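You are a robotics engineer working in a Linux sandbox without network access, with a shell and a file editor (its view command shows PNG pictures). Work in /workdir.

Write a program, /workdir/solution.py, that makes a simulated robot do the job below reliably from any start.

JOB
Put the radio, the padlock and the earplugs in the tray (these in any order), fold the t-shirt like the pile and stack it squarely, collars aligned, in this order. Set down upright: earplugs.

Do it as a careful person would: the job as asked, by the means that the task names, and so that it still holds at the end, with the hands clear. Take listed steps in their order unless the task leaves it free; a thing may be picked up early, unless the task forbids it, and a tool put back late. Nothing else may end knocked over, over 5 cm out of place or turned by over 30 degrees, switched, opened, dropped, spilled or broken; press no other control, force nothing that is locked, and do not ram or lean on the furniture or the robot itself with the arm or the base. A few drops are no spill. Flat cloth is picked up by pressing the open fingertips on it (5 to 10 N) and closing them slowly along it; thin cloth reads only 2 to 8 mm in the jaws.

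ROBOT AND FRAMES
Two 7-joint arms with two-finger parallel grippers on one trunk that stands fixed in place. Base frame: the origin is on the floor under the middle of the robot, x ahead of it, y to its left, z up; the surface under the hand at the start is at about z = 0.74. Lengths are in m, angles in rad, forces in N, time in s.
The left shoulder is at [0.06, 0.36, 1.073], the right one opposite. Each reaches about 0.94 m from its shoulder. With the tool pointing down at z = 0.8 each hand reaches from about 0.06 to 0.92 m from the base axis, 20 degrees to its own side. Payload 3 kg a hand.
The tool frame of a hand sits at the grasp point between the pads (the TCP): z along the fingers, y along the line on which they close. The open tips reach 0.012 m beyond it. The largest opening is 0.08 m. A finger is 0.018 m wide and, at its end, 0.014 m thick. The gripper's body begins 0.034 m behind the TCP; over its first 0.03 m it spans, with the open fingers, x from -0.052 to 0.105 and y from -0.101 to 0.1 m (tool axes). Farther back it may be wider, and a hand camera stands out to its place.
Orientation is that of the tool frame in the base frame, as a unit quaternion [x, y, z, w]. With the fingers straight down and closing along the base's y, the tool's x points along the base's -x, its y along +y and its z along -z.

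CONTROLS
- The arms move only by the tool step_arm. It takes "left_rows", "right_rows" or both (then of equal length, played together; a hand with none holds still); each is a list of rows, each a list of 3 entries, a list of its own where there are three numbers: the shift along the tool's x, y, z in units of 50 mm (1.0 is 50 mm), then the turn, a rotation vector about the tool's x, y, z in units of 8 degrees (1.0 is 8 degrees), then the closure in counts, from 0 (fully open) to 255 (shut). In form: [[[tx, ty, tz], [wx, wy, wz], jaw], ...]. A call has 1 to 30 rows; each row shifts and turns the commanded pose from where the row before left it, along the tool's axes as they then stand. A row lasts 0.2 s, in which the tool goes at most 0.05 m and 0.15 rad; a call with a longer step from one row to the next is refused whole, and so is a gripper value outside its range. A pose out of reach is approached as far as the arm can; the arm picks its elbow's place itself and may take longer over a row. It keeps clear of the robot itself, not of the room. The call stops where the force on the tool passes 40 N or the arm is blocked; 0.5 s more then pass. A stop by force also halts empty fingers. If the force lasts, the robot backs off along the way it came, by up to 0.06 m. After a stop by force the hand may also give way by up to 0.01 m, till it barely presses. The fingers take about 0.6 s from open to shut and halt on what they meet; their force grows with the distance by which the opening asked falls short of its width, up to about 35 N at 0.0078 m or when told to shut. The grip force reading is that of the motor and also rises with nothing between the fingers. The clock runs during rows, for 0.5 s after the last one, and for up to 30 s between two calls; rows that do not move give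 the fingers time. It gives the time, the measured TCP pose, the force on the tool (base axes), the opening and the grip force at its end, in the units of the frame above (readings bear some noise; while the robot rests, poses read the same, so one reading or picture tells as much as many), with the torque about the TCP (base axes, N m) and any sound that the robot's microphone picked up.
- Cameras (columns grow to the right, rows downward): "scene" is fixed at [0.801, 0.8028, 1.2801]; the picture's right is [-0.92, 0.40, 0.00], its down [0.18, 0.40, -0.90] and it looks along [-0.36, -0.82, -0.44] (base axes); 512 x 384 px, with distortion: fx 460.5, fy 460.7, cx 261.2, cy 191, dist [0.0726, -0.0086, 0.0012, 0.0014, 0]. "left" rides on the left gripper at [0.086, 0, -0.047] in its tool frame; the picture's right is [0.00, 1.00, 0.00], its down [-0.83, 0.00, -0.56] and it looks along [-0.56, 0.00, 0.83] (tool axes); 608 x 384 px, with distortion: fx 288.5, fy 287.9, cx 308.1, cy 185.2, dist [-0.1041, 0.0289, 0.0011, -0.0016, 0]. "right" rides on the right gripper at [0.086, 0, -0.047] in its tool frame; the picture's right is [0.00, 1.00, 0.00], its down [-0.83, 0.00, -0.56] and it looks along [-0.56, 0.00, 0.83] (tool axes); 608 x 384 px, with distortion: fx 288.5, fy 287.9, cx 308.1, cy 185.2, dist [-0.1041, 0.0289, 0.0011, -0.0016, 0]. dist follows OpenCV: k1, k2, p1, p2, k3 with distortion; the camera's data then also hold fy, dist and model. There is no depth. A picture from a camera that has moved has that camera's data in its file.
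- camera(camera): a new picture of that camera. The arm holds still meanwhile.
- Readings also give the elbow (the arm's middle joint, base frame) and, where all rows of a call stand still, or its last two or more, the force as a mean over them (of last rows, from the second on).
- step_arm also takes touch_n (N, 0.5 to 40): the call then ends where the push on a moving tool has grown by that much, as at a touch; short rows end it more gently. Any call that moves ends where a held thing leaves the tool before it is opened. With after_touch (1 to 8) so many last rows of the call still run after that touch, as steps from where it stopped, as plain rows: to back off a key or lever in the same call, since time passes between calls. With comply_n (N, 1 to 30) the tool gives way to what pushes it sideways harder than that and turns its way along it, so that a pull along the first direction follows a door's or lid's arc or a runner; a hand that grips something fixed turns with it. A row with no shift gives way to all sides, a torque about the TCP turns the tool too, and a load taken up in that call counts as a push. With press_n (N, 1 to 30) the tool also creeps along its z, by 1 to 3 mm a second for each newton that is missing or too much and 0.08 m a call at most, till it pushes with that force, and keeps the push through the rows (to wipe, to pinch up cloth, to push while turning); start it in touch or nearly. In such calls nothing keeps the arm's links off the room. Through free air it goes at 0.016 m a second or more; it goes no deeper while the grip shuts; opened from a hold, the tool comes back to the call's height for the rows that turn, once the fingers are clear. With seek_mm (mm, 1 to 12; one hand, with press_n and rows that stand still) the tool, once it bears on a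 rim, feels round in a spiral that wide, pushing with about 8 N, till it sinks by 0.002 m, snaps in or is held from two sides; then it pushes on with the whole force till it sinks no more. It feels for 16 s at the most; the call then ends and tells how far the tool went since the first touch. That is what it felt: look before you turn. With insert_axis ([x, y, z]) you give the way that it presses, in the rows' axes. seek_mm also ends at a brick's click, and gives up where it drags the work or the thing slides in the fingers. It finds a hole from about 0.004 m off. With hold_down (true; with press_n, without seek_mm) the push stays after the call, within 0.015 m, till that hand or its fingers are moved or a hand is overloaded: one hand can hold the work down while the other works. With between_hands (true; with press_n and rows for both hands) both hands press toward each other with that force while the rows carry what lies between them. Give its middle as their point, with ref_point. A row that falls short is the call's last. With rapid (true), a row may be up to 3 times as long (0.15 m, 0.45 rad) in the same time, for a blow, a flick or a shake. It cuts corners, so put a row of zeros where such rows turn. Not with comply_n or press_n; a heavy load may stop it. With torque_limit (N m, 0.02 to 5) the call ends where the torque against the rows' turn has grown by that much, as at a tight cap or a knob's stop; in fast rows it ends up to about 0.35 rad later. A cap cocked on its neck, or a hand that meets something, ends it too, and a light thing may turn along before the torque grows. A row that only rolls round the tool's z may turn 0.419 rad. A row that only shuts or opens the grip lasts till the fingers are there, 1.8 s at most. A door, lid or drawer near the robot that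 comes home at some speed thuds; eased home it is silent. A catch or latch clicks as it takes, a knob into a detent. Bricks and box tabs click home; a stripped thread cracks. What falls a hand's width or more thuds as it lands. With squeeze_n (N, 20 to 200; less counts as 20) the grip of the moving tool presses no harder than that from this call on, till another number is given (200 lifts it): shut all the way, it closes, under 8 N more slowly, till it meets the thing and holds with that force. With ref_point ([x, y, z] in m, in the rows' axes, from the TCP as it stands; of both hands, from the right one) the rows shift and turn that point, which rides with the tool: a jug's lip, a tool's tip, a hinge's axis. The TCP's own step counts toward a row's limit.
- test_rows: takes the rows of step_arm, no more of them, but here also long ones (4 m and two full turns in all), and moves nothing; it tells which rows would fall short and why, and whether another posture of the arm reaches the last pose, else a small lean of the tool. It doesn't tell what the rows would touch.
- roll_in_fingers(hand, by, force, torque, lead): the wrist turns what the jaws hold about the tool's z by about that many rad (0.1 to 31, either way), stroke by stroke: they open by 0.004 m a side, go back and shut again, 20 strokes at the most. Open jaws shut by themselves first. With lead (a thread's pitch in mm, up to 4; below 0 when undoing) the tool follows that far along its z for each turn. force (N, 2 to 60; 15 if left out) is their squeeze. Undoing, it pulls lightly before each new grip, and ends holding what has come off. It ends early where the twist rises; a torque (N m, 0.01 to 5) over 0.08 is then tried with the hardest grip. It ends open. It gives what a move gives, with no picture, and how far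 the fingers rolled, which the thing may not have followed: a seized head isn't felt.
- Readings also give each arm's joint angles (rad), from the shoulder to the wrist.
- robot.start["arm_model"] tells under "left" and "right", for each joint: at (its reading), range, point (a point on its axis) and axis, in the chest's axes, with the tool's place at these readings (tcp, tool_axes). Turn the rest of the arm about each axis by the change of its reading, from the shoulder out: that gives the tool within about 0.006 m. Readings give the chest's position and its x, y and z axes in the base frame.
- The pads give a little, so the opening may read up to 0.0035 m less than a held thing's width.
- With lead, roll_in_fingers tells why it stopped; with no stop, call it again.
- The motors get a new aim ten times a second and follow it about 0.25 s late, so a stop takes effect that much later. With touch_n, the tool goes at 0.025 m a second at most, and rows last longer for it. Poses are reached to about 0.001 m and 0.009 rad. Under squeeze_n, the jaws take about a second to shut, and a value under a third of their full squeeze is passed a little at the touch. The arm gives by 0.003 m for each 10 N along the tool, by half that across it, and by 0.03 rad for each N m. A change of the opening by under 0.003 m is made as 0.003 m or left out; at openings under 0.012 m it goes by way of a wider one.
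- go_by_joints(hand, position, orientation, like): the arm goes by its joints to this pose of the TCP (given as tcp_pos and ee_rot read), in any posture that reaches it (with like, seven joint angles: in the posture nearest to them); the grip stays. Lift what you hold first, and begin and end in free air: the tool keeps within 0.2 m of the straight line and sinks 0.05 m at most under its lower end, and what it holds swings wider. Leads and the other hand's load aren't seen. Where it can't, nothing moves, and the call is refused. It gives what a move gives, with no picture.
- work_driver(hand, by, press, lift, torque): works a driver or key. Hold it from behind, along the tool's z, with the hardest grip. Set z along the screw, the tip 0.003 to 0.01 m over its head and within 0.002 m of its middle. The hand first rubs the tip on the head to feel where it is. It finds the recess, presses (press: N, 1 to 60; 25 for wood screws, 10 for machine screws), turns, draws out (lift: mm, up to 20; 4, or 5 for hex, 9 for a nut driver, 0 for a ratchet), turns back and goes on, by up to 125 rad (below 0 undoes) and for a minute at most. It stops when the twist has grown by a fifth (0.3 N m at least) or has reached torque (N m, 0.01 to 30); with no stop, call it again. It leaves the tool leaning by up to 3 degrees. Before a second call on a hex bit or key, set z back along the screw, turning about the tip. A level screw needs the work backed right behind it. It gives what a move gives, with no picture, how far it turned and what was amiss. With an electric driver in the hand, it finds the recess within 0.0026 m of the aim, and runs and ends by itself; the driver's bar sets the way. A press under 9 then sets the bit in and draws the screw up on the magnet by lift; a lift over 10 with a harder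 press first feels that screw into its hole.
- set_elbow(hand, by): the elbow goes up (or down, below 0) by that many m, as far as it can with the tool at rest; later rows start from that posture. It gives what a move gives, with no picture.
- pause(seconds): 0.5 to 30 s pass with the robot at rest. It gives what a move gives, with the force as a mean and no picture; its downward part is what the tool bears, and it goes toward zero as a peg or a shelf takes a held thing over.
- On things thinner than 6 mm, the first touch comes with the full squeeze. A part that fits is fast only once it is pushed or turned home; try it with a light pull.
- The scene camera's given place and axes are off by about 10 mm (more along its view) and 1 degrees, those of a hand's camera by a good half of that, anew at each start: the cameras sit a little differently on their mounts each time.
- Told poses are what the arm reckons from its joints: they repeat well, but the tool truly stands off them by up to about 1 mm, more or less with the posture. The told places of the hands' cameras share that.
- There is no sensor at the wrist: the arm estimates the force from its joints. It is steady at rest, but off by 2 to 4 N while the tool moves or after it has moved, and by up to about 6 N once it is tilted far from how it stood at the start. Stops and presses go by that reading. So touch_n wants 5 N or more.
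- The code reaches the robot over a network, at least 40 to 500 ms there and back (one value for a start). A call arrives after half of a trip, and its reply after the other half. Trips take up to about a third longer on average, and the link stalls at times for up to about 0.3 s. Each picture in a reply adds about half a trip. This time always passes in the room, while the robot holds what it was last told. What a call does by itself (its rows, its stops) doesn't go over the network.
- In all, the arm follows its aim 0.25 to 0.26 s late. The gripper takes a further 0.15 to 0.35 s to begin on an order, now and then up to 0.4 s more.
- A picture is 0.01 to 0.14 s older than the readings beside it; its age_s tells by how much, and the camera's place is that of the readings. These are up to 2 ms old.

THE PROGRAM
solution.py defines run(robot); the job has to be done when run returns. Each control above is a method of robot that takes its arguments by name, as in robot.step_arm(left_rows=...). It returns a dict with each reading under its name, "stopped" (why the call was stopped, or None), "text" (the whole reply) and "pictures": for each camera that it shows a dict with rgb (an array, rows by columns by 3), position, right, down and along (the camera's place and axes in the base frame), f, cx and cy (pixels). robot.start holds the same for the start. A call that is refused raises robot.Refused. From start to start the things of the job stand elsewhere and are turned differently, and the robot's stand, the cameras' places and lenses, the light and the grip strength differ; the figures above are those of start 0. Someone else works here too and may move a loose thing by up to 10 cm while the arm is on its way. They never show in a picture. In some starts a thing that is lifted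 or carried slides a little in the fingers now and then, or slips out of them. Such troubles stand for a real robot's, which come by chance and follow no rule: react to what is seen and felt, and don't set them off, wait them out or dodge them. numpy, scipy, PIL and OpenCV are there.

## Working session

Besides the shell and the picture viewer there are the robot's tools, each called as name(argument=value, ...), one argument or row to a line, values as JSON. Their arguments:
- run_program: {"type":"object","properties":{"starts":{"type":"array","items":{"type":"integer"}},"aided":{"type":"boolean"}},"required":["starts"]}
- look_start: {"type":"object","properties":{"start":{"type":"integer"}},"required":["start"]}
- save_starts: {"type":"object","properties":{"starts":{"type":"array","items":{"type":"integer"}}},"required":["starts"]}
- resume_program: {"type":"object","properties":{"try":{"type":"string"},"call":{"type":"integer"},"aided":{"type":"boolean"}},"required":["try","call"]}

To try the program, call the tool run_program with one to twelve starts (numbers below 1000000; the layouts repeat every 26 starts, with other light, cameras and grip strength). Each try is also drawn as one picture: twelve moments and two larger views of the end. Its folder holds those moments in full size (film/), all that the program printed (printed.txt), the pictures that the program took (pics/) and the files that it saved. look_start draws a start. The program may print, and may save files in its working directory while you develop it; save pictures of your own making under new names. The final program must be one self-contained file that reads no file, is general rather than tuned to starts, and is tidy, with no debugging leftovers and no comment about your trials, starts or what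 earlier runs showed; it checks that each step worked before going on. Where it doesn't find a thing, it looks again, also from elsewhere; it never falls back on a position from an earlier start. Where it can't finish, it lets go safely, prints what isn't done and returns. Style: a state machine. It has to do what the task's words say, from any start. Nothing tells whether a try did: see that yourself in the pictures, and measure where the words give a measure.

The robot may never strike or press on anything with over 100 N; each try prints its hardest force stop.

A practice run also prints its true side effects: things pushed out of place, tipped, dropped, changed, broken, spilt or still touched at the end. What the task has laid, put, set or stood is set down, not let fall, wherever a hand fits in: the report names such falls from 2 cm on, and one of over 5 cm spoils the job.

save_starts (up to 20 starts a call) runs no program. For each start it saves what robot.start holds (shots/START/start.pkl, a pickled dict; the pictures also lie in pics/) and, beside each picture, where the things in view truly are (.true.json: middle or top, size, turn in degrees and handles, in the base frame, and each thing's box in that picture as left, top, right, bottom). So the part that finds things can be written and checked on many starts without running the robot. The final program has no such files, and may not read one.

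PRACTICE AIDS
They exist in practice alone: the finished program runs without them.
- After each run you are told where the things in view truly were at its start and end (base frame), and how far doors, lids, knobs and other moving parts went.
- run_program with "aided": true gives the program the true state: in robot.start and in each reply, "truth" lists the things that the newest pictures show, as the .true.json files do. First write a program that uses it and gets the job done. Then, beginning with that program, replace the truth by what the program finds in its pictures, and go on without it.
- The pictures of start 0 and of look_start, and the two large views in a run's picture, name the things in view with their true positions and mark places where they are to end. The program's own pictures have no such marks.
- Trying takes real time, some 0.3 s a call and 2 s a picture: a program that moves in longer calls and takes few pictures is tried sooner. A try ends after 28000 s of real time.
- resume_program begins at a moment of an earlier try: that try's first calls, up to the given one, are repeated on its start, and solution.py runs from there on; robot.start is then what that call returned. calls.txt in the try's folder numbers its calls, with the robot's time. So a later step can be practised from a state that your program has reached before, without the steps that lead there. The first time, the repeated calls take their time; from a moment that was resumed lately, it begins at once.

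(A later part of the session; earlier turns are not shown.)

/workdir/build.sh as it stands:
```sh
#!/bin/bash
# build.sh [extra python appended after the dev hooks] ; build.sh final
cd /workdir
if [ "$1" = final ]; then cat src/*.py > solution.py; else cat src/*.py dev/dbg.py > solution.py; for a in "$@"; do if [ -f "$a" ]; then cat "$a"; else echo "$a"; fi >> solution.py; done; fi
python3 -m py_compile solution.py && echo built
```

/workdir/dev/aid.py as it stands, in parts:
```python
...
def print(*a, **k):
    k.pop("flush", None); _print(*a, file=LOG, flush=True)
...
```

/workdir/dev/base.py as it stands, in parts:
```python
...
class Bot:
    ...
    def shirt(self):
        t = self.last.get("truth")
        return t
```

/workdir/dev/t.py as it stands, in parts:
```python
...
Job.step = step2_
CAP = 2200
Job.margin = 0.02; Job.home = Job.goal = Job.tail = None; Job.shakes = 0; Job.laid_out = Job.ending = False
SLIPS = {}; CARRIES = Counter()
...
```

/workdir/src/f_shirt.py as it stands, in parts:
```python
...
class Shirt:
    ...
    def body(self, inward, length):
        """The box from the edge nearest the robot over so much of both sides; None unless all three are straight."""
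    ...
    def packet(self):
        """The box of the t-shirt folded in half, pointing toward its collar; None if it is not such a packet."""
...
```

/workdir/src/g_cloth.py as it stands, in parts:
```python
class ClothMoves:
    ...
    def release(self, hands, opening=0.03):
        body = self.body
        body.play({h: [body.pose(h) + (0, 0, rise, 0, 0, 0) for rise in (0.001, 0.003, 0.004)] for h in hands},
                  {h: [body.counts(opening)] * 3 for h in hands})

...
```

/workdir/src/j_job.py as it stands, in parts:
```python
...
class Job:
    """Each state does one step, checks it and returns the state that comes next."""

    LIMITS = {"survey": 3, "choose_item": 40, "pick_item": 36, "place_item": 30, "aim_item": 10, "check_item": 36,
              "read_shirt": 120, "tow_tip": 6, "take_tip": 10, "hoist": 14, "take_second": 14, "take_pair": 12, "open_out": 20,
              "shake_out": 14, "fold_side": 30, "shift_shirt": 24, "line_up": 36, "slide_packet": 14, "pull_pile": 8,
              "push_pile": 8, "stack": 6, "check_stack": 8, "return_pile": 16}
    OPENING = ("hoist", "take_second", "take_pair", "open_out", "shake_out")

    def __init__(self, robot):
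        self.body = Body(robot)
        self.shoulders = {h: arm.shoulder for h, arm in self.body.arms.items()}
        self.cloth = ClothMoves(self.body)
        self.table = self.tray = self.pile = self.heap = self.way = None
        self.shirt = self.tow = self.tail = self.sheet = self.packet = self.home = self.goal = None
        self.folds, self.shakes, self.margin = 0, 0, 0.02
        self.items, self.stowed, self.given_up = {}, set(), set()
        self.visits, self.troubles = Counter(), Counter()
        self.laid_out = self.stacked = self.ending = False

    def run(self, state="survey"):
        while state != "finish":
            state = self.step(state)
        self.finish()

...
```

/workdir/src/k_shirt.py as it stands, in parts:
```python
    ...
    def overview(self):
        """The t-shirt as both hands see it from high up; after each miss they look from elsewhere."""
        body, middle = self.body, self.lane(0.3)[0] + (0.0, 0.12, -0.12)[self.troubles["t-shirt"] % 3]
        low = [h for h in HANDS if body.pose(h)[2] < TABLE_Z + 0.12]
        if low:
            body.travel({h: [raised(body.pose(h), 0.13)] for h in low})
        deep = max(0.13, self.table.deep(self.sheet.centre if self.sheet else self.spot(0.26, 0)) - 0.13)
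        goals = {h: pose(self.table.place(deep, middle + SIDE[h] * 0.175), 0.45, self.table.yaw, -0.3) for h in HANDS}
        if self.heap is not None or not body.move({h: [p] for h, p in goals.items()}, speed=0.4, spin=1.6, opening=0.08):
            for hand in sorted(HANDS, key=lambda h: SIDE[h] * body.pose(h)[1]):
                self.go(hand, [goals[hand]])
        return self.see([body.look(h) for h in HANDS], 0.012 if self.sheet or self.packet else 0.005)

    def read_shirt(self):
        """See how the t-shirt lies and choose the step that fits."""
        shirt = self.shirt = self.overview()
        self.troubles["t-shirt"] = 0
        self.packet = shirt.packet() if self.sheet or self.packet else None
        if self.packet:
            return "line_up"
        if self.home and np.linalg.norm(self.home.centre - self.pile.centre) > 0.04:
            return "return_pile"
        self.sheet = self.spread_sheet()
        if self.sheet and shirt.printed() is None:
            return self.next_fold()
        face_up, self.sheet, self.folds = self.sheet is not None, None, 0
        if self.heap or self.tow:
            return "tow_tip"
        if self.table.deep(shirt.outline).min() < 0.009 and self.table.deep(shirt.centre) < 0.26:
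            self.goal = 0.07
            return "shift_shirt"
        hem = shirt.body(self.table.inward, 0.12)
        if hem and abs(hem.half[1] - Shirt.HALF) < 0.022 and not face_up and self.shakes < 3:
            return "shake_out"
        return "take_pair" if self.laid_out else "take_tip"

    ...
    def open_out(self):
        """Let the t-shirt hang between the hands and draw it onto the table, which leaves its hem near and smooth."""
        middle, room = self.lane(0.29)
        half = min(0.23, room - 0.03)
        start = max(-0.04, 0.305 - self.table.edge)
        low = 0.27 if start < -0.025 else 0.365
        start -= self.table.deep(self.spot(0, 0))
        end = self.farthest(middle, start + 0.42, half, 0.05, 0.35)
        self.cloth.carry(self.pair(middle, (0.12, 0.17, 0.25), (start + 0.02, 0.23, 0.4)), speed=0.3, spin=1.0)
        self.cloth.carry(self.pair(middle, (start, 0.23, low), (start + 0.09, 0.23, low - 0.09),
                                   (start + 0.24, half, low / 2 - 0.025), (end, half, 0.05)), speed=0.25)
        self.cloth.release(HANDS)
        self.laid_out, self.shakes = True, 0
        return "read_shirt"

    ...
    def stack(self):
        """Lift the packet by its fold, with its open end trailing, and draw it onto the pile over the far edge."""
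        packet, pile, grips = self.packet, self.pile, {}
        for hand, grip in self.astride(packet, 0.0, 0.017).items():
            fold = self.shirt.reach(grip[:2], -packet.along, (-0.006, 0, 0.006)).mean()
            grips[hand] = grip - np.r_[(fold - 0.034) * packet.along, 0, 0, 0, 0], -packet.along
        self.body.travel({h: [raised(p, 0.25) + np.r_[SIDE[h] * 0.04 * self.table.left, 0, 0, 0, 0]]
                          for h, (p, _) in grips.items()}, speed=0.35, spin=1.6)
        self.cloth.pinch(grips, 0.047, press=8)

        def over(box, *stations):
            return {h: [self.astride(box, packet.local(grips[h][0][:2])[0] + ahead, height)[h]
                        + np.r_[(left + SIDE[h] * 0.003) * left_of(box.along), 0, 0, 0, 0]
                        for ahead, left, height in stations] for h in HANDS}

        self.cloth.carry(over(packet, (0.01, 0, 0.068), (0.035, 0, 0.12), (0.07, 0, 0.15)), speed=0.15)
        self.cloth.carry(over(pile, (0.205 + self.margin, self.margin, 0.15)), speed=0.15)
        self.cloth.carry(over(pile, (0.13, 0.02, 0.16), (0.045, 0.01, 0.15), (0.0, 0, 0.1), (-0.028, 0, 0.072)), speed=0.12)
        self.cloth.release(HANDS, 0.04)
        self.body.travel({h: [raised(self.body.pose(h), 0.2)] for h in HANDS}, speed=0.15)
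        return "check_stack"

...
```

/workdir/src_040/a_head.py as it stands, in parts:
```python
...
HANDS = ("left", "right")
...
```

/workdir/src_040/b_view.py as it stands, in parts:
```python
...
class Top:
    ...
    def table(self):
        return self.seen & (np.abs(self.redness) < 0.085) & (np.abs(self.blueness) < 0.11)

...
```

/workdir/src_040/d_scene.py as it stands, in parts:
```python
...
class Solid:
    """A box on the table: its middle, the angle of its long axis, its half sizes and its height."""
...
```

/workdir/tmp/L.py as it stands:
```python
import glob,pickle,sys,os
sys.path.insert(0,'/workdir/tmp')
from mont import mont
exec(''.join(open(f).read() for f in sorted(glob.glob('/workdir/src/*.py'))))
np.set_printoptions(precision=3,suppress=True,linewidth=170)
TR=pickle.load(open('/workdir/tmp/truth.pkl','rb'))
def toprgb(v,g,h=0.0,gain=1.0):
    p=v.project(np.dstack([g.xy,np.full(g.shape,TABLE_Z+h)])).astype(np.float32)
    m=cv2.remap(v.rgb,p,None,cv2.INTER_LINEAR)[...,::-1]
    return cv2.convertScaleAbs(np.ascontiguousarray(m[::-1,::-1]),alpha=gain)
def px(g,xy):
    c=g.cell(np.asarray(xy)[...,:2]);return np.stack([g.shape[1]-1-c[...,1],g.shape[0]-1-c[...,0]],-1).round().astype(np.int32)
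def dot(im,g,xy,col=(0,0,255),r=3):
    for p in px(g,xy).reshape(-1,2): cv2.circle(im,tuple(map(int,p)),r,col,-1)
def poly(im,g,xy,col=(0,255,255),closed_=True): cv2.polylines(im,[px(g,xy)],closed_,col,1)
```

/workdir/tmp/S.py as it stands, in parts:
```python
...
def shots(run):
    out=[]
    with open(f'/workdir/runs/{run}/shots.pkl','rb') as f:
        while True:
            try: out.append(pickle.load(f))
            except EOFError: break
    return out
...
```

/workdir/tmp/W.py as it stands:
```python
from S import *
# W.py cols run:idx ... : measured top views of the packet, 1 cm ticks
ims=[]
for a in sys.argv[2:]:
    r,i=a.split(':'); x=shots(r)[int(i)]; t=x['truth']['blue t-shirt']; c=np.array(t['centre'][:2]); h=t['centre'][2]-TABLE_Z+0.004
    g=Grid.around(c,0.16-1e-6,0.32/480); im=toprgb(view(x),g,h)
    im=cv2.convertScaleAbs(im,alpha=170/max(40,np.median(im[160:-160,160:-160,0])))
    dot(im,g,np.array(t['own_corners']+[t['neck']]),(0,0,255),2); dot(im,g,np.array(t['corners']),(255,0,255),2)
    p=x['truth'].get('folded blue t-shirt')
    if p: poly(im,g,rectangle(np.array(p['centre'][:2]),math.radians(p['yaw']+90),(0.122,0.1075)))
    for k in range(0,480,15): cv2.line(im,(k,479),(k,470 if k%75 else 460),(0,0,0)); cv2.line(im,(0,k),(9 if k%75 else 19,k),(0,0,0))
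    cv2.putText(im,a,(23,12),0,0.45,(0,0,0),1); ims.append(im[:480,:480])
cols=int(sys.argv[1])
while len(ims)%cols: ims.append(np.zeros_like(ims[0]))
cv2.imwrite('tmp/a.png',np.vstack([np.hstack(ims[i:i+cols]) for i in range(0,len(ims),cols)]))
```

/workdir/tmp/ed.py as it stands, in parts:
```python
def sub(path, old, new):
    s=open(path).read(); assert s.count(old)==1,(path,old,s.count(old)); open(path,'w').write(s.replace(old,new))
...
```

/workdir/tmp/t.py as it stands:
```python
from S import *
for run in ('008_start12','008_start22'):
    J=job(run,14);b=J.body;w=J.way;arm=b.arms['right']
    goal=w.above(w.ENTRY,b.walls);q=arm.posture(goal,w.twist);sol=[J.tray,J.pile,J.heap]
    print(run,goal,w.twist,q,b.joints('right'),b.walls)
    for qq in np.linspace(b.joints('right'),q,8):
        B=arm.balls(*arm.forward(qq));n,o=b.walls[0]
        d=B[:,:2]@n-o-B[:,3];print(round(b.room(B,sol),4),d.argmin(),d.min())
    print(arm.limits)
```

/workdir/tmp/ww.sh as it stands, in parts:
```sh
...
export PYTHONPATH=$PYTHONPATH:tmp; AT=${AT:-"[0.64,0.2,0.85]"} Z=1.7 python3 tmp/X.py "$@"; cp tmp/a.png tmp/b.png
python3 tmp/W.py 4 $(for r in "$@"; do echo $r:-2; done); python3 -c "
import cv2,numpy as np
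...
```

```bash
cd /workdir && cat runs/016_start0/printed.txt; grep -n -B14 -A6 "TROUBLE" runs/016_start0/log.txt | cut -c1-190 | head -120; echo ======; grep -n -B22 -A12 "not in the grip" runs/040_start2/log.txt | cut -c1-190
```

```text
place_item: the earplugs did not arrive
pick_item: the earplugs is not in the grip
pick_item: the earplugs is not in the grip
pick_item: the earplugs is not in the grip
pick_item: the earplugs is not in the grip
shake_out: the cloth left the fingers
Not done: the t-shirt not folded and stacked
52-  #41 look right shot 14
53-STATE choose_item after #41 cpu 12.2
54-STATE pick_item after #41 cpu 12.3
55-  #42 [77.5|135] go_b n= {'hand': 'left'} l:[0.36 0.63 1.08] g80.0 F[-1.  0. -1.] r:[ 0.693 -0.422  0.86 ] g49.6 F[ 1. -0.  1.] 
56-  #43 [78.6|137] step n=2  r:[ 0.693 -0.422  0.909] g49.6 F[ 0.  1. -0.] 
57-  #44 [82.0|140] go_b n= {'hand': 'right'} l:[0.36 0.63 1.08] g80.0 F[-1.  2. -0.] r:[0.525 0.3   0.92 ] g49.6 F[-1. -0.  2.] 
58-  #45 [84.4|142] step n=2  r:[0.524 0.3   0.86 ] g65.5 F[0. 0. 2.] 
59-  #46 look right shot 15
60-  #47 [86.1|145] step n=3  r:[0.524 0.303 0.808] g65.5 F[-0. -0.  2.] 
61-  #48 [88.5|147] step n=4 {'touch_n': 8} r:[0.524 0.302 0.767] g65.5 F[ 1. -1.  0.] 
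62-  #49 [90.3|150] step n=1  r:[0.523 0.303 0.768] g40.9 F[0. 0. 1.] 
63-STATE place_item after #49 cpu 12.5
64-  #50 [91.8|153] step n=3  r:[0.524 0.302 0.869] g40.9 F[ 0. -0.  1.] 
65-  #51 [96.4|160] step n=20  r:[ 0.681 -0.293  0.871] g0.0 F[ 1. -0.  1.] stopped in row 19 (right hand): the held thing left the tool; the comm
66:TROUBLE place_item the earplugs did not arrive line 1433
67-  #52 [97.3|162] step n=1  r:[ 0.681 -0.293  0.89 ] g0.0 F[ 0. -0.  0.] 
68-STATE check_item after #52 cpu 12.5
69-  #53 look right shot 16
70-STATE choose_item after #53 cpu 12.6
71-STATE pick_item after #53 cpu 12.7
72-  #54 [98.7|164] step n=1  r:[ 0.681 -0.293  0.91 ] g0.0 F[ 1. -1.  1.] 
73-  #55 [100.5|166] go_b n= {'hand': 'right'} l:[0.36 0.63 1.08] g80.0 F[ 0.  1. -1.] r:[ 0.692 -0.264  0.92 ] g0.0 F[ 0. -0.  1.] 
74-  #56 [102.2|168] step n=2  r:[ 0.691 -0.264  0.86 ] g66.3 F[ 1. -1.  2.] 
75-  #57 look right shot 17
76-  #58 [103.8|171] step n=3  r:[ 0.691 -0.262  0.807] g66.3 F[0. 2. 2.] 
77-  #59 [106.1|173] step n=4 {'touch_n': 8} r:[ 0.692 -0.262  0.768] g66.3 F[ 0. -1.  1.] 
78-  #60 [107.7|174] step n=1  r:[ 0.691 -0.262  0.768] g58.0 F[ 0. -0.  2.] 
79:TROUBLE pick_item the earplugs is not in the grip line 1415
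80-  #61 [108.9|177] step n=1 {'touch_n': 6} r:[ 0.692 -0.262  0.768] g58.0 F[ 0. -1.  2.] stopped in row 1 (right hand): the force on the tool changed by as muc
81-  #62 [110.6|179] step n=3  r:[ 0.692 -0.262  0.768] g77.9 F[ 1. -0.  0.] 
82-  #63 [112.5|180] step n=6  r:[ 0.692 -0.262  0.889] g77.9 F[-1.  0.  0.] 
83-STATE check_item after #63 cpu 12.8
84-  #64 look right shot 18
85-STATE choose_item after #64 cpu 12.9
86-STATE pick_item after #64 cpu 13.2
87-  #65 [114.0|183] step n=1  r:[ 0.692 -0.263  0.91 ] g77.9 F[ 1. -0.  1.] 
88-  #66 [118.9|189] go_b n= {'hand': 'right'} l:[0.36 0.63 1.08] g80.0 F[-0.  1. -0.] r:[ 0.69  -0.263  0.92 ] g77.9 F[-1. -1.  0.] 
89-  #67 [120.5|190] step n=2  r:[ 0.69  -0.263  0.86 ] g65.9 F[-0. -0.  1.] 
90-  #68 look right shot 19
91-  #69 [122.2|193] step n=3  r:[ 0.693 -0.258  0.807] g65.9 F[-0. -0.  2.] 
92-  #70 [124.5|196] step n=4 {'touch_n': 8} r:[ 0.692 -0.257  0.768] g65.9 F[0. 0. 1.] 
93-  #71 [126.3|197] step n=1  r:[ 0.692 -0.256  0.768] g57.8 F[1. 0. 1.] 
94:TROUBLE pick_item the earplugs is not in the grip line 1415
95-  #72 [127.4|199] step n=1 {'touch_n': 6} r:[ 0.692 -0.256  0.768] g57.8 F[1. 0. 1.] stopped in row 1 (right hand): the force on the tool changed by as muc
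96-  #73 [129.1|201] step n=3  r:[ 0.692 -0.256  0.768] g77.7 F[0. 0. 1.] 
97-  #74 [131.1|203] step n=6  r:[ 0.691 -0.256  0.89 ] g77.7 F[ 1. -1.  1.] 
98-STATE check_item after #74 cpu 13.3
99-  #75 look right shot 20
100-STATE choose_item after #75 cpu 13.4
101-STATE pick_item after #75 cpu 14.2
102-  #76 [133.1|206] step n=1  r:[ 0.691 -0.256  0.909] g77.7 F[ 1. -0.  1.] 
103-  #77 [134.8|208] go_b n= {'hand': 'right'} l:[0.36 0.63 1.08] g80.0 F[-1.  0. -3.] r:[ 0.693 -0.255  0.921] g77.7 F[ 0. -1. -0.] 
104-  #78 [136.4|210] step n=2  r:[ 0.692 -0.254  0.859] g65.7 F[0. 0. 2.] 
105-  #79 look right shot 21
106-  #80 [138.2|213] step n=3  r:[ 0.693 -0.257  0.807] g65.7 F[-0. -1.  1.] 
107-  #81 [140.5|214] step n=4 {'touch_n': 8} r:[ 0.693 -0.257  0.769] g65.7 F[ 0. -0.  1.] 
108-  #82 [142.3|217] step n=1  r:[ 0.693 -0.256  0.769] g58.0 F[ 0. -0.  1.] 
109:TROUBLE pick_item the earplugs is not in the grip line 1415
110-  #83 [143.4|219] step n=1 {'touch_n': 6} r:[ 0.694 -0.256  0.769] g58.0 F[1. 0. 2.] stopped in row 1 (right hand): the force on the tool changed by as muc
111-  #84 [145.1|221] step n=3  r:[ 0.693 -0.256  0.769] g77.7 F[0. 0. 1.] 
112-  #85 [147.1|222] step n=6  r:[ 0.693 -0.257  0.89 ] g77.7 F[ 2. -1.  0.] 
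113-STATE check_item after #85 cpu 14.3
114-  #86 look right shot 22
115-STATE choose_item after #86 cpu 14.4
116-STATE pick_item after #86 cpu 15.2
117-  #87 [149.1|226] step n=1  r:[ 0.693 -0.257  0.91 ] g77.7 F[0. 0. 0.] 
118-  #88 [154.4|232] go_b n= {'hand': 'right'} l:[0.36 0.63 1.08] g80.0 F[-0. -0. -1.] r:[ 0.693 -0.255  0.92 ] g77.7 F[ 1. -1.  1.] 
119-  #89 [156.0|235] step n=2  r:[ 0.693 -0.254  0.86 ] g65.7 F[ 1. -0.  1.] 
120-  #90 look right shot 23
121-  #91 [157.8|237] step n=3  r:[ 0.69  -0.261  0.807] g65.7 F[-0. -1.  2.] 
122-  #92 [160.2|240] step n=4 {'touch_n': 8} r:[ 0.69  -0.26   0.768] g65.7 F[ 0. -1.  2.] 
123-  #93 [162.0|242] step n=1  r:[ 0.691 -0.26   0.768] g57.6 F[-0. -1.  1.] 
124:TROUBLE pick_item the earplugs is not in the grip line 1415
125-  #94 [163.1|244] step n=1 {'touch_n': 6} r:[ 0.691 -0.26   0.768] g57.6 F[ 0. -1.  1.] stopped in row 1 (right hand): the force on the tool changed by as muc
126-  #95 [164.8|247] step n=3  r:[ 0.691 -0.26   0.768] g77.5 F[ 0. -1.  1.] 
127-  #96 [166.7|248] step n=6  r:[ 0.69 -0.26  0.89] g77.5 F[ 1. -0. -0.] 
128-STATE check_item after #96 cpu 15.3
129-  #97 look right shot 24
130-STATE choose_item after #97 cpu 15.3
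--
199-  #150 [257.9|635] step n=3  l:[0.819 0.165 0.796] g29.6 F[-0.  0. -1.] r:[ 0.818 -0.254  0.795] g30.6 F[-0. -0.  2.] 
200-STATE read_shirt after #150 cpu 18.6
201-  #151 [259.3|636] step n=2  l:[0.818 0.165 0.87 ] g29.6 F[-0.  1. -1.] r:[ 0.818 -0.255  0.869] g30.6 F[ 0. -1. -0.] 
202-  #152 [261.1|638] step n=6 {'rapid': True} l:[0.568 0.146 1.188] g80.0 F[-1. -0. -3.] r:[ 0.568 -0.234  1.19 ] g80.0 F[ 2.  0. -0.] 
203-  #153 look left shot 38
204-  #154 look right shot 39
205-   SHIRT -> shake_out [[0.538, -0.282, 0.002], [0.483, 0.061, 0.011], [0.822, 0.162, 0.008], [0.794, -0.265, 0.008], [0.661, -0.044, 0.006]] open 0.64 top 0.78 c [0.708, -0.07] PILE [([0
206-   area 0.1184 sheet None packet None drag None pile (array([0.772, 0.32 ]), array([0.219, 0.197]), np.float64(0.29))
207-STATE shake_out after #154 cpu 19.1
208-  #155 [264.4|643] step n=7 {'rapid': True} l:[0.494 0.046 0.802] g27.7 F[ 0. -0. -1.] r:[ 0.539 -0.26   0.801] g27.9 F[ 0. -0.  2.] 
209-  #156 [265.5|645] step n=2  l:[0.497 0.046 0.762] g27.7 F[ 0.  0. -1.] r:[ 0.543 -0.26   0.762] g27.9 F[ 1. -2.  2.] 
210-  #157 [268.4|665] step n=11 {'press_n': 7} l:[0.511 0.048 0.754] g3.2 F[-3.  2.  8.] r:[ 0.557 -0.259  0.755] g1.1 F[-1. -0.  7.] 
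211-  #158 [271.1|717] step n=9 {'rapid': True} l:[0.64  0.109 1.235] g3.2 F[ 0.  1. -2.] r:[ 0.638 -0.199  1.237] g1.3 F[-1.  0.  0.] 
212-  #159 [272.7|737] step n=7 {'rapid': True} l:[0.783 0.109 1.231] g3.2 F[ 1.  2. -2.] r:[ 0.783 -0.2    1.23 ] g0.0 F[ 1. -0.  3.] stopped in row 4 (right hand): the held thing left the 
213:TROUBLE shake_out the cloth left the fingers line 1576
214-  #160 [291.9|871] step n=11 {'touch_n': 6} l:[0.783 0.108 0.781] g3.2 F[-1.  1.  2.] stopped in row 11 (left hand): the force on the tool changed by as muc
215-  #161 [293.7|886] step n=3  l:[0.783 0.108 0.783] g22.4 F[2. 2. 6.] 
216-  #162 [295.4|898] step n=5  l:[0.783 0.108 0.886] g23.2 F[-2.  2. -2.] 
217-STATE read_shirt after #162 cpu 19.5
218-  #163 [297.6|901] step n=6 {'rapid': True} l:[0.569 0.144 1.19 ] g79.6 F[-1. -0. -2.] r:[ 0.569 -0.235  1.19 ] g80.0 F[ 0. -0.  2.] 
219-  #164 look left shot 40
======
4-  #1 [2.1|2] go_b n= {'hand': 'left'} l:[0.42  0.16  1.319] g80.1 F[1. 0. 2.] r:[ 0.544 -0.42   1.01 ] g80.1 F[ 0. -0. -0.] 
5-  #2 look left shot 2
6-  #3 [4.8|6] go_b n= {'hand': 'right'} l:[0.42 0.16 1.32] g80.1 F[-0.  0.  1.] r:[ 0.42  -0.249  1.32 ] g80.1 F[-0. -2. -1.] 
7-  #4 look right shot 3
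8-  #5 [8.2|11] go_b n= {'hand': 'left'} l:[0.58 0.25 1.14] g80.1 F[-0. -1.  1.] r:[ 0.42 -0.25  1.32] g80.1 F[ 1. -2. -1.] 
9-  #6 look left shot 4
10-  #7 [12.3|15] go_b n= {'hand': 'left'} l:[0.5  0.3  1.16] g80.1 F[-1.  1.  2.] r:[ 0.42 -0.25  1.32] g80.1 F[ 2. -1. -2.] 
11-  #8 look left shot 5
12-  #9 [15.4|19] go_b n= {'hand': 'left'} l:[0.419 0.44  1.16 ] g80.1 F[1. 1. 1.] r:[ 0.42 -0.25  1.32] g80.1 F[ 1. -2. -1.] 
13-  #10 look left shot 6
14-  #11 [18.1|23] go_b n= {'hand': 'right'} l:[0.42 0.44 1.16] g80.1 F[-0.  1.  2.] r:[ 0.54 -0.2   1.14] g80.1 F[-2. -2. -1.] 
15-  #12 look right shot 7
16-  #13 [21.8|27] go_b n= {'hand': 'right'} l:[0.42 0.44 1.16] g80.1 F[-1.  0.  1.] r:[ 0.5  -0.2   1.16] g80.1 F[-1. -1. -2.] 
17-  #14 look right shot 8
18-STATE choose_item after #14 cpu 12.4
19-STATE pick_item after #14 cpu 12.5
20-  #15 [34.9|67] go_b n= {'hand': 'right'} l:[0.42 0.44 1.16] g80.1 F[-2. -0.  2.] r:[ 0.483 -0.222  0.92 ] g80.1 F[-1. -0. -2.] 
21-  #16 [36.4|71] step n=2  r:[ 0.484 -0.223  0.86 ] g72.1 F[-2. -1. -1.] 
22-  #17 look right shot 9
23-  #18 [38.0|74] step n=3  r:[ 0.484 -0.223  0.792] g72.1 F[-0. -3. -0.] 
24-  #19 [40.1|76] step n=4 {'touch_n': 8} r:[ 0.485 -0.222  0.757] g72.1 F[-0. -2. -1.] 
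25-  #20 [41.8|78] step n=1  r:[ 0.485 -0.222  0.757] g0.0 F[-0. -2. -1.] 
26:TROUBLE pick_item the radio is not in the grip line 1499
27-  #21 [43.7|80] step n=6  r:[ 0.485 -0.222  0.889] g0.0 F[-0. -1. -2.] 
28-STATE check_item after #21 cpu 12.7
29-  #22 look right shot 10
30-STATE choose_item after #22 cpu 12.9
31-STATE pick_item after #22 cpu 13.0
32-  #23 [45.0|83] step n=1  r:[ 0.484 -0.223  0.911] g0.0 F[-0. -2. -2.] 
33-  #24 [46.4|84] go_b n= {'hand': 'right'} l:[0.42 0.44 1.16] g80.1 F[-0.  0.  1.] r:[ 0.566 -0.265  0.92 ] g0.0 F[ 0. -1. -2.] 
34-  #25 [47.6|86] step n=2  r:[ 0.565 -0.264  0.86 ] g72.1 F[-1. -0. -1.] 
35-  #26 look right shot 11
36-STATE choose_item after #26 cpu 13.1
37-STATE pick_item after #26 cpu 13.3
38-  #27 [49.1|89] step n=2  r:[ 0.565 -0.265  0.911] g72.1 F[ 1. -2. -0.] 
```

```bash
cd /workdir && export PYTHONPATH=$PYTHONPATH:tmp && python3 tmp/S.py tmp/a.png 3 0.9 016_start0:15,16,17,19,21,24 && python3 - <<'E'
from S import *
S=shots('016_start0')
for i in (15,17,19,24): print(i,{k:(v.get('centre'),v.get('size'),v.get('tilt')) for k,v in S[i]['truth'].items() if 'ear' in k or 'tray' in k})
print(S[17]['truth'].keys()); print([v for k,v in S[17]['truth'].items() if 'ear' in k])
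E
```

```text
15 {'shirt tray': (None, [0.184, 0.204], None), 'earplugs': ([0.525, 0.301, 0.762], [0.044, 0.044, 0.045], 0), 'tray': ([0.74, -0.4, 0.76], [0.19, 0.21, 0.04], 0), 'brown mailer right front ear': ([0.517, 0.842, 0.741], None, None)}
17 {'shirt tray': (None, [0.184, 0.204], None), 'earplugs': ([0.693, -0.26, 0.762], [0.044, 0.044, 0.045], 88), 'tray': ([0.74, -0.4, 0.76], [0.19, 0.21, 0.04], 0), 'brown mailer right front ear': ([0.517, 0.842, 0.741], None, None)}
19 {'shirt tray': (None, [0.184, 0.204], None), 'earplugs': ([0.692, -0.259, 0.762], [0.044, 0.044, 0.045], 88), 'tray': ([0.74, -0.4, 0.76], [0.19, 0.21, 0.04], 0), 'brown mailer right front ear': ([0.517, 0.842, 0.741], None, None)}
24 {'shirt tray': (None, [0.184, 0.204], None), 'earplugs': ([0.691, -0.258, 0.762], [0.044, 0.044, 0.045], 88), 'tray': ([0.74, -0.4, 0.76], [0.19, 0.21, 0.04], 0), 'brown mailer right front ear': ([0.517, 0.842, 0.741], None, None)}
dict_keys(['radio', 'shirt tray', 'padlock', 'earplugs', 'blue t-shirt', 'tray', 'folded blue t-shirt', 'bus coupler', 'brown mailer right front ear', 'brown mailer right inner wall', 'brown mailer right wall top', 'folded blue t-shirt low', 'licence key case'])
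[{'name': 'earplugs', 'centre': [0.693, -0.26, 0.762], 'size': [0.044, 0.044, 0.045], 'yaw': 36.0, 'tilt': 88, 'foot_top_z': [0.736, 0.787]}, {'name': 'brown mailer right front ear', 'centre': [0.517, 0.842, 0.741], 'handles': [[0.521, 0.826, 0.741]], 'moves': 'turns', 'axis': [-1.0, 0.0, 0.0], 'pivot': [0.515, 0.865, 0.741], 'now': -0.0, 'shut_open': [90.0, 0.0]}]
```

View /workdir/tmp/a.png

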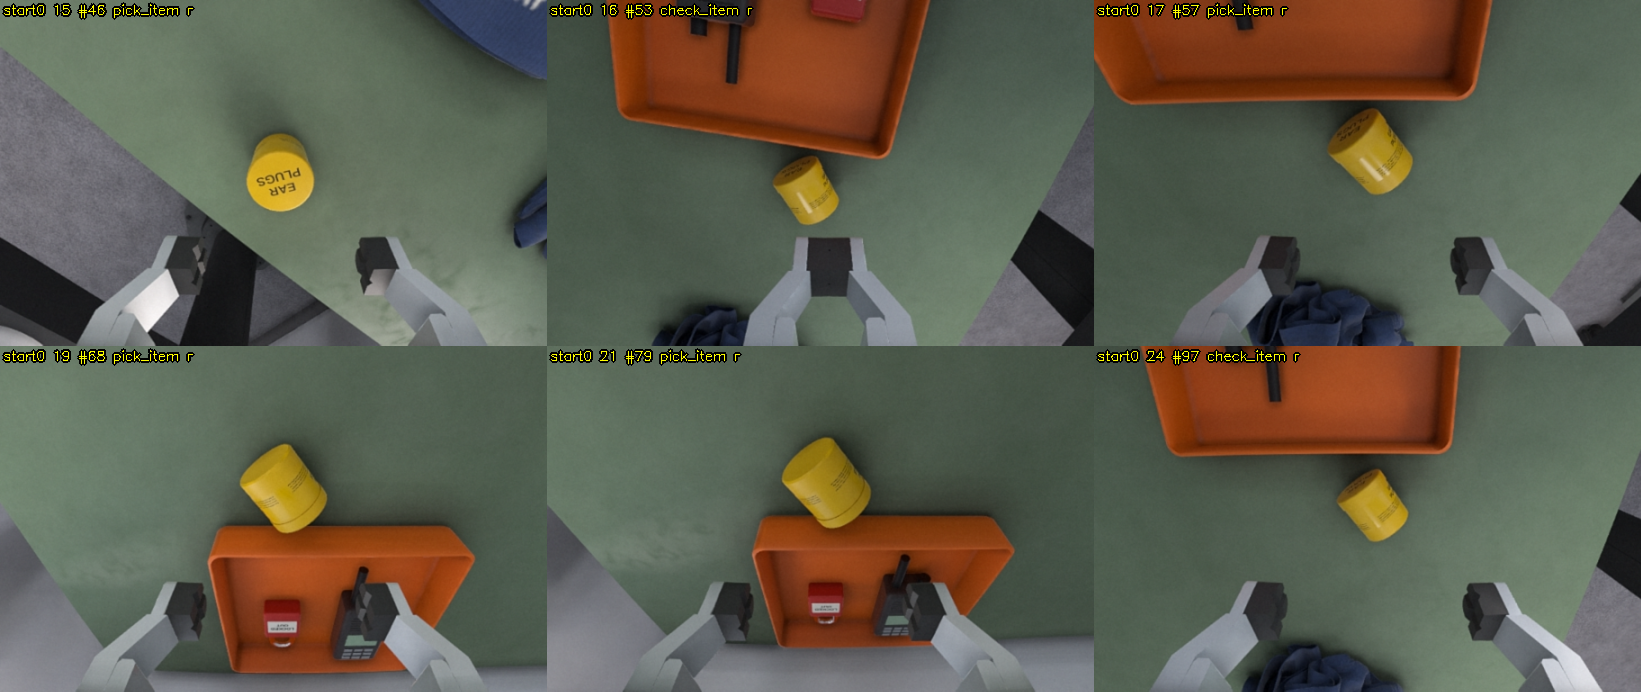

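```bash
cd /workdir && export PYTHONPATH=$PYTHONPATH:tmp && cat tmp/ed.py && python3 - <<'E'
from ed import *
sub(K,'self.packet = shirt.packet() if self.sheet or self.packet else None','self.packet = shirt.packet() if self.halved else None')
sub(K,'0.012 if self.sheet or self.packet else 0.005','0.012 if self.sheet or self.halved else 0.005')
sub(K,'''        hem = shirt.body(self.table.inward, 0.12)
        if hem and''','''        self.halved, hem = False, shirt.body(self.table.inward, 0.12)
        if hem and''')
sub(K,'''        self.cloth.release(HANDS)
        self.packet = Solid(strip''','''        self.cloth.release(HANDS)
        self.halved = True
        self.packet = Solid(strip''')
sub(K,'(-0.028, 0, 0.072)','(-0.022, 0, 0.072)')
sub(J,'self.laid_out = self.stacked = self.ending = False','self.laid_out = self.halved = self.stacked = self.ending = False')
E
sed -i 's/Job.laid_out = Job.ending = False/Job.laid_out = Job.ending = Job.halved = False/; s/^CAP = 2200/CAP = 2400/' dev/t.py; ./build.sh dev/t.py
```

```text
def sub(path, old, new):
    s=open(path).read(); assert s.count(old)==1,(path,old,s.count(old)); open(path,'w').write(s.replace(old,new))
def between(path, a, b, new):
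    s=open(path).read(); i=s.index(a); j=s.index(b,i) if b else len(s); open(path,'w').write(s[:i]+new+s[j:])
J='src/j_job.py';K='src/k_shirt.py';G='src/g_cloth.py';F='src/f_shirt.py';A='src/a_head.py';C='src/c_arm.py';D='src/d_scene.py';B='src/b_view.py';I='src/e_items.py'
built
```

run_program(
  starts=[30,31,32,33,36,39],
  aided=true,
)

```text
start 30: the program ran to its end; ended at 464 s after 248 calls; force stops 4, the hardest at 40 N; side effects: none; picture: runs/043_start30/film.png
truly, at the start (base frame, m): radio middle [0.594, -0.074, 0.755], turned -19.0 degrees; shirt tray top [0.74, -0.4, 0.744], turned -90.0 degrees; padlock middle [0.661, -0.209, 0.75], turned -31.0 degrees; earplugs middle [0.738, 0.217, 0.762], turned -121.0 degrees; blue t-shirt middle [0.722, 0.061, 0.77], its own corners (two of the hem, then the upper outer ends) [[0.647, 0.09, 0.742], [0.708, 0.033, 0.744], [0.701, -0.023, 0.741], [0.677, 0.155, 0.741]], the middle of its top edge [0.818, 0.025, 0.749], 18% lying open; tray middle [0.74, -0.4, 0.76], turned -90.0 degrees; folded blue t-shirt middle [0.753, 0.442, 0.771], turned -64.0 degrees; folded blue t-shirt middle [0.76, 0.45, 0.75], turned -67.0 degrees
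truly, at the end (base frame, m): radio middle [0.776, -0.413, 0.759], turned 0.0 degrees; shirt tray top [0.74, -0.4, 0.744], turned -90.0 degrees; padlock middle [0.695, -0.434, 0.754], turned -90.0 degrees; earplugs middle [0.696, -0.382, 0.766], turned 104.0 degrees; blue t-shirt middle [0.75, 0.442, 0.794], its own corners (two of the hem, then the upper outer ends) [[0.821, 0.515, 0.796], [0.845, 0.457, 0.791], [0.81, 0.402, 0.795], [0.738, 0.489, 0.793]], the middle of its top edge [0.857, 0.499, 0.788], 28% lying open; folded blue t-shirt middle [0.765, 0.439, 0.771], turned -59.0 degrees; folded blue t-shirt middle [0.763, 0.431, 0.75], turned -61.0 degrees; licence key case middle [0.67, 0.657, 0.748], turned 3.0 degrees
truly, parts that move: brown mailer right inner wall turns from 90 (shut) to 0 (open) degrees: -0 at the start, -0 to -0 on the way, -0 at the end; brown mailer right lid wing turns from 90 (shut) to 0 (open) degrees: 0 at the start, 0 to 0 on the way, 0 at the end; brown mailer right back ear turns from 90 (shut) to 0 (open) degrees: 0 at the start, 0 to 0 on the way, 0 at the end; brown mailer right wall top turns from 90 (shut) to 0 (open) degrees: -0 at the start, -0 to -0 on the way, -0 at the end; brown mailer right outer wall turns from 90 (shut) to 0 (open) degrees: -0 at the start, -0 to -0 on the way, -0 at the end
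Done.

start 31: the program ran to its end; ended at 486 s after 255 calls; force stops 6, the hardest at 40 N; side effects: none; picture: runs/043_start31/film.png
truly, at the start (base frame, m): radio middle [0.604, -0.161, 0.755], turned -174.0 degrees; shirt tray top [0.69, -0.35, 0.744], turned -90.0 degrees; padlock middle [0.497, -0.034, 0.75], turned 49.0 degrees; earplugs middle [0.555, 0.22, 0.762], turned 3.0 degrees; blue t-shirt middle [0.723, 0.127, 0.77], its own corners (two of the hem, then the upper outer ends) [[0.648, 0.154, 0.742], [0.71, 0.1, 0.744], [0.704, 0.043, 0.741], [0.676, 0.221, 0.741]], the middle of its top edge [0.82, 0.094, 0.749], 18% lying open; tray middle [0.69, -0.35, 0.76], turned -90.0 degrees; folded blue t-shirt middle [0.686, 0.528, 0.771], turned -74.0 degrees
truly, at the end (base frame, m): radio middle [0.725, -0.356, 0.759], turned 180.0 degrees; shirt tray top [0.69, -0.35, 0.744], turned -90.0 degrees; padlock middle [0.643, -0.384, 0.754], turned 90.0 degrees; earplugs middle [0.645, -0.334, 0.766], turned -87.0 degrees; blue t-shirt middle [0.677, 0.53, 0.794], its own corners (two of the hem, then the upper outer ends) [[0.789, 0.577, 0.792], [0.763, 0.529, 0.793], [0.69, 0.484, 0.794], [0.661, 0.587, 0.797]], the middle of its top edge [0.79, 0.543, 0.789], 28% lying open; folded blue t-shirt middle [0.694, 0.521, 0.771], turned -81.0 degrees; folded blue t-shirt middle [0.696, 0.518, 0.75], turned -85.0 degrees; licence key case middle [0.62, 0.707, 0.748], turned 3.0 degrees; tray middle [0.69, -0.35, 0.76], turned -90.0 degrees; bus coupler middle [0.505, 0.707, 0.748], turned -2.0 degrees
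truly, parts that move: brown mailer right inner wall turns from 90 (shut) to 0 (open) degrees: -0 at the start, -0 to -0 on the way, -0 at the end; brown mailer right wall top turns from 90 (shut) to 0 (open) degrees: -0 at the start, -0 to -0 on the way, -0 at the end; brown mailer right front ear turns from 90 (shut) to 0 (open) degrees: -0 at the start, -0 to -0 on the way, -0 at the end
pick_item: the fingers met something beside the radio
Done.

start 32: the program ran to its end; ended at 457 s after 237 calls; force stops 2, the hardest at 40 N; side effects: none; picture: runs/043_start32/film.png
truly, at the start (base frame, m): radio middle [0.5, -0.138, 0.755], turned -142.0 degrees; shirt tray top [0.69, -0.35, 0.744], turned -90.0 degrees; padlock middle [0.534, 0.016, 0.75], turned -123.0 degrees; earplugs middle [0.525, 0.23, 0.762], turned -81.0 degrees; blue t-shirt middle [0.649, 0.078, 0.77], its own corners (two of the hem, then the upper outer ends) [[0.57, 0.091, 0.742], [0.641, 0.049, 0.744], [0.646, -0.008, 0.741], [0.585, 0.161, 0.741]], the middle of its top edge [0.75, 0.063, 0.749], 18% lying open; tray middle [0.69, -0.35, 0.76], turned -90.0 degrees; folded blue t-shirt middle [0.78, 0.406, 0.771], turned -65.0 degrees; folded blue t-shirt middle [0.788, 0.414, 0.75], turned -67.0 degrees
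truly, at the end (base frame, m): radio middle [0.725, -0.361, 0.759], turned 180.0 degrees; shirt tray top [0.69, -0.35, 0.744], turned -90.0 degrees; padlock middle [0.643, -0.385, 0.754], turned -90.0 degrees; earplugs middle [0.644, -0.337, 0.766], turned -80.0 degrees; blue t-shirt middle [0.793, 0.417, 0.794], its own corners (two of the hem, then the upper outer ends) [[0.876, 0.507, 0.776], [0.864, 0.451, 0.793], [0.817, 0.382, 0.795], [0.732, 0.46, 0.798]], the middle of its top edge [0.897, 0.48, 0.782], 27% lying open; folded blue t-shirt middle [0.778, 0.404, 0.771], turned -63.0 degrees; folded blue t-shirt middle [0.782, 0.404, 0.75], turned -63.0 degrees; tray middle [0.69, -0.35, 0.76], turned -90.0 degrees
truly, parts that move: brown mailer right inner wall turns from 90 (shut) to 0 (open) degrees: -0 at the start, -0 to -0 on the way, -0 at the end; brown mailer right wall top turns from 90 (shut) to 0 (open) degrees: -0 at the start, -0 to -0 on the way, -0 at the end; brown mailer right front ear turns from 90 (shut) to 0 (open) degrees: -0 at the start, -0 to -0 on the way, -0 at the end
pick_item: the fingers met something beside the radio
place_item: the radio did not arrive
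Done.

start 33: the program ran to its end; ended at 426 s after 209 calls; force stops 3, the hardest at 40 N; side effects: shirt pile was pushed out of place; picture: runs/043_start33/film.png
truly, at the start (base frame, m): radio middle [0.529, 0.037, 0.755], turned 14.0 degrees; shirt tray top [0.69, -0.35, 0.744], turned -90.0 degrees; padlock middle [0.51, -0.205, 0.75], turned -68.0 degrees; earplugs middle [0.557, 0.245, 0.762], turned 102.0 degrees; blue t-shirt middle [0.701, 0.033, 0.77], its own corners (two of the hem, then the upper outer ends) [[0.62, 0.04, 0.742], [0.694, 0.003, 0.744], [0.703, -0.053, 0.741], [0.631, 0.112, 0.741]], the middle of its top edge [0.802, 0.026, 0.749], 18% lying open; tray middle [0.69, -0.35, 0.76], turned -90.0 degrees; folded blue t-shirt middle [0.657, 0.434, 0.771], turned -75.0 degrees; folded blue t-shirt middle [0.667, 0.447, 0.75], turned -78.0 degrees
truly, at the end (base frame, m): radio middle [0.725, -0.361, 0.759], turned -1.0 degrees; shirt tray top [0.69, -0.35, 0.744], turned -90.0 degrees; padlock middle [0.643, -0.385, 0.754], turned -90.0 degrees; earplugs middle [0.645, -0.335, 0.766], turned 146.0 degrees; blue t-shirt middle [0.644, 0.415, 0.793], its own corners (two of the hem, then the upper outer ends) [[0.758, 0.44, 0.78], [0.724, 0.4, 0.796], [0.662, 0.367, 0.795], [0.619, 0.521, 0.799]], the middle of its top edge [0.759, 0.413, 0.782], 27% lying open; folded blue t-shirt middle [0.622, 0.418, 0.771], turned -92.0 degrees; folded blue t-shirt middle [0.625, 0.406, 0.75], turned -92.0 degrees; tray middle [0.69, -0.35, 0.76], turned -90.0 degrees
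truly, parts that move: brown mailer right inner wall turns from 90 (shut) to 0 (open) degrees: -0 at the start, -0 to -0 on the way, -0 at the end; brown mailer right wall top turns from 90 (shut) to 0 (open) degrees: -0 at the start, -0 to -0 on the way, -0 at the end; brown mailer right front ear turns from 90 (shut) to 0 (open) degrees: -0 at the start, -0 to -0 on the way, -0 at the end
Done.

start 36: the program ran to its end; ended at 457 s after 221 calls; force stops 0; side effects: none; picture: runs/043_start36/film.png
truly, at the start (base frame, m): radio middle [0.607, -0.102, 0.755], turned -107.0 degrees; shirt tray top [0.69, -0.35, 0.744], turned -90.0 degrees; padlock middle [0.467, -0.02, 0.75], turned 37.0 degrees; earplugs middle [0.511, 0.24, 0.762], turned 106.0 degrees; blue t-shirt middle [0.609, 0.081, 0.77], its own corners (two of the hem, then the upper outer ends) [[0.534, 0.109, 0.742], [0.596, 0.054, 0.744], [0.59, -0.003, 0.741], [0.562, 0.175, 0.741]], the middle of its top edge [0.706, 0.048, 0.749], 18% lying open; tray middle [0.69, -0.35, 0.76], turned -90.0 degrees; folded blue t-shirt middle [0.618, 0.471, 0.771], turned -103.0 degrees; folded blue t-shirt middle [0.627, 0.469, 0.75], turned -105.0 degrees
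truly, at the end (base frame, m): radio middle [0.706, -0.378, 0.759], turned -89.0 degrees; shirt tray top [0.69, -0.35, 0.744], turned -90.0 degrees; padlock middle [0.734, -0.307, 0.754], turned 180.0 degrees; earplugs middle [0.655, -0.295, 0.766], turned 106.0 degrees; blue t-shirt middle [0.659, 0.024, 0.748], its own corners (two of the hem, then the upper outer ends) [[0.415, -0.031, 0.761], [0.421, 0.042, 0.751], [0.78, 0.118, 0.76], [0.75, 0.024, 0.763]], the middle of its top edge [0.88, 0.027, 0.742], 53% lying open; tray middle [0.69, -0.35, 0.76], turned -90.0 degrees
truly, parts that move: brown mailer right inner wall turns from 90 (shut) to 0 (open) degrees: -0 at the start, -0 to -0 on the way, -0 at the end; brown mailer right wall top turns from 90 (shut) to 0 (open) degrees: -0 at the start, -0 to -0 on the way, -0 at the end; brown mailer right front ear turns from 90 (shut) to 0 (open) degrees: -0 at the start, -0 to -0 on the way, -0 at the end
hoist: the cloth did not arrive (out of reach)
Not done: the t-shirt not folded and stacked

start 39: the program ran to its end; ended at 490 s after 207 calls; force stops 2, the hardest at 40 N; side effects: none; picture: runs/043_start39/film.png
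truly, at the start (base frame, m): radio middle [0.455, -0.338, 0.755], turned -168.0 degrees; shirt tray top [0.69, -0.35, 0.744], turned -90.0 degrees; padlock middle [0.661, -0.112, 0.75], turned 171.0 degrees; earplugs middle [0.478, 0.182, 0.762], turned 115.0 degrees; blue t-shirt middle [0.653, 0.144, 0.77], its own corners (two of the hem, then the upper outer ends) [[0.572, 0.15, 0.742], [0.647, 0.114, 0.744], [0.657, 0.058, 0.741], [0.581, 0.221, 0.741]], the middle of its top edge [0.755, 0.139, 0.749], 18% lying open; tray middle [0.69, -0.35, 0.76], turned -90.0 degrees; folded blue t-shirt middle [0.585, 0.47, 0.771], turned -83.0 degrees; folded blue t-shirt middle [0.597, 0.48, 0.75], turned -85.0 degrees
truly, at the end (base frame, m): radio middle [0.726, -0.358, 0.759], turned 180.0 degrees; shirt tray top [0.69, -0.35, 0.744], turned -90.0 degrees; padlock middle [0.644, -0.385, 0.754], turned -90.0 degrees; earplugs middle [0.647, -0.333, 0.766], turned 25.0 degrees; blue t-shirt middle [0.578, 0.462, 0.794], its own corners (two of the hem, then the upper outer ends) [[0.701, 0.527, 0.786], [0.664, 0.465, 0.796], [0.565, 0.341, 0.794], [0.564, 0.505, 0.797]], the middle of its top edge [0.694, 0.478, 0.788], 29% lying open; folded blue t-shirt middle [0.589, 0.46, 0.771], turned -80.0 degrees; folded blue t-shirt middle [0.599, 0.459, 0.75], turned -83.0 degrees; tray middle [0.69, -0.35, 0.76], turned -90.0 degrees; licence key case middle [0.62, 0.707, 0.748], turned 3.0 degrees; bus coupler middle [0.505, 0.707, 0.748], turned -2.0 degrees
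truly, parts that move: brown mailer right inner wall turns from 90 (shut) to 0 (open) degrees: -0 at the start, -0 to -0 on the way, -0 at the end; brown mailer right wall top turns from 90 (shut) to 0 (open) degrees: -0 at the start, -0 to -0 on the way, -0 at the end
open_out: the cloth did not arrive (stopped in row 12 (right hand): the arm was blocked; the commanded pose is now the measured one)
Done.
```

```bash
cd /workdir && export PYTHONPATH=$PYTHONPATH:tmp && cat > tmp/E.py <<'E'
# E.py batch : for each run the packet before stacking, the stack after landing and the last look
import sys,subprocess,glob,os
from S import shots
args=[]
for d in sorted(glob.glob(f'runs/{sys.argv[1]}_start*')):
    r=os.path.basename(d)
    if len(sys.argv)>2 and r.split('start')[1] not in sys.argv[2].split(','): continue
    S=shots(r); st=[x['state'] for x in S]
    if 'check_stack' not in st: continue
    i=st.index('check_stack'); first=st.index('line_up')+1
    args+= [f'{r}:{first}',f'{r}:{i-1}',f'{r}:{i}',f'{r}:{len(S)-1}']
subprocess.run(['python3','tmp/W.py','4']+args)
E
python3 tmp/E.py 043 30,31,32; for s in 30 31 32 33 36 39; do echo "== $s: $(grep -E '^STATE|TROUBLE' runs/043_start$s/log.txt | sed -E 's/STATE ([a-z_]+).*/\1/; s/TROUBLE.*/!!/' | sed -n '/read_shirt/,$p' | grep -v read_shirt | tr '\n' ' ') $(grep -oE '\|[0-9]+\]' runs/043_start$s/log.txt | tail -1)"; done
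```

```text
== 30: tow_tip take_second open_out shake_out fold_side fold_side fold_side fold_side shift_shirt fold_half line_up pull_pile line_up slide_packet line_up push_pile line_up stack check_stack return_pile return_pile return_pile return_pile return_pile return_pile  |2015]
== 31: tow_tip tow_tip take_second open_out shake_out fold_side fold_side fold_side fold_side shift_shirt fold_half line_up slide_packet line_up push_pile line_up stack check_stack return_pile return_pile return_pile return_pile return_pile return_pile return_pile return_pile  |2171]
== 32: tow_tip take_second open_out shake_out fold_side fold_side fold_side fold_side shift_shirt fold_half line_up pull_pile line_up slide_packet line_up push_pile line_up stack check_stack return_pile return_pile return_pile return_pile  |2070]
== 33: tow_tip take_second open_out shake_out fold_side fold_side fold_side fold_side shift_shirt fold_half line_up slide_packet line_up push_pile line_up stack check_stack return_pile return_pile return_pile return_pile  |1954]
== 36: tow_tip take_second open_out shake_out fold_side fold_side fold_side fold_side shift_shirt shift_shirt take_tip hoist !! hoist take_second open_out take_pair open_out shake_out fold_side fold_side fold_side fold_side  |2406]
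== 39: tow_tip take_second open_out !! hoist take_second open_out shake_out fold_side fold_side fold_side shift_shirt fold_half line_up slide_packet line_up push_pile line_up stack check_stack return_pile return_pile return_pile return_pile  |2337]
```

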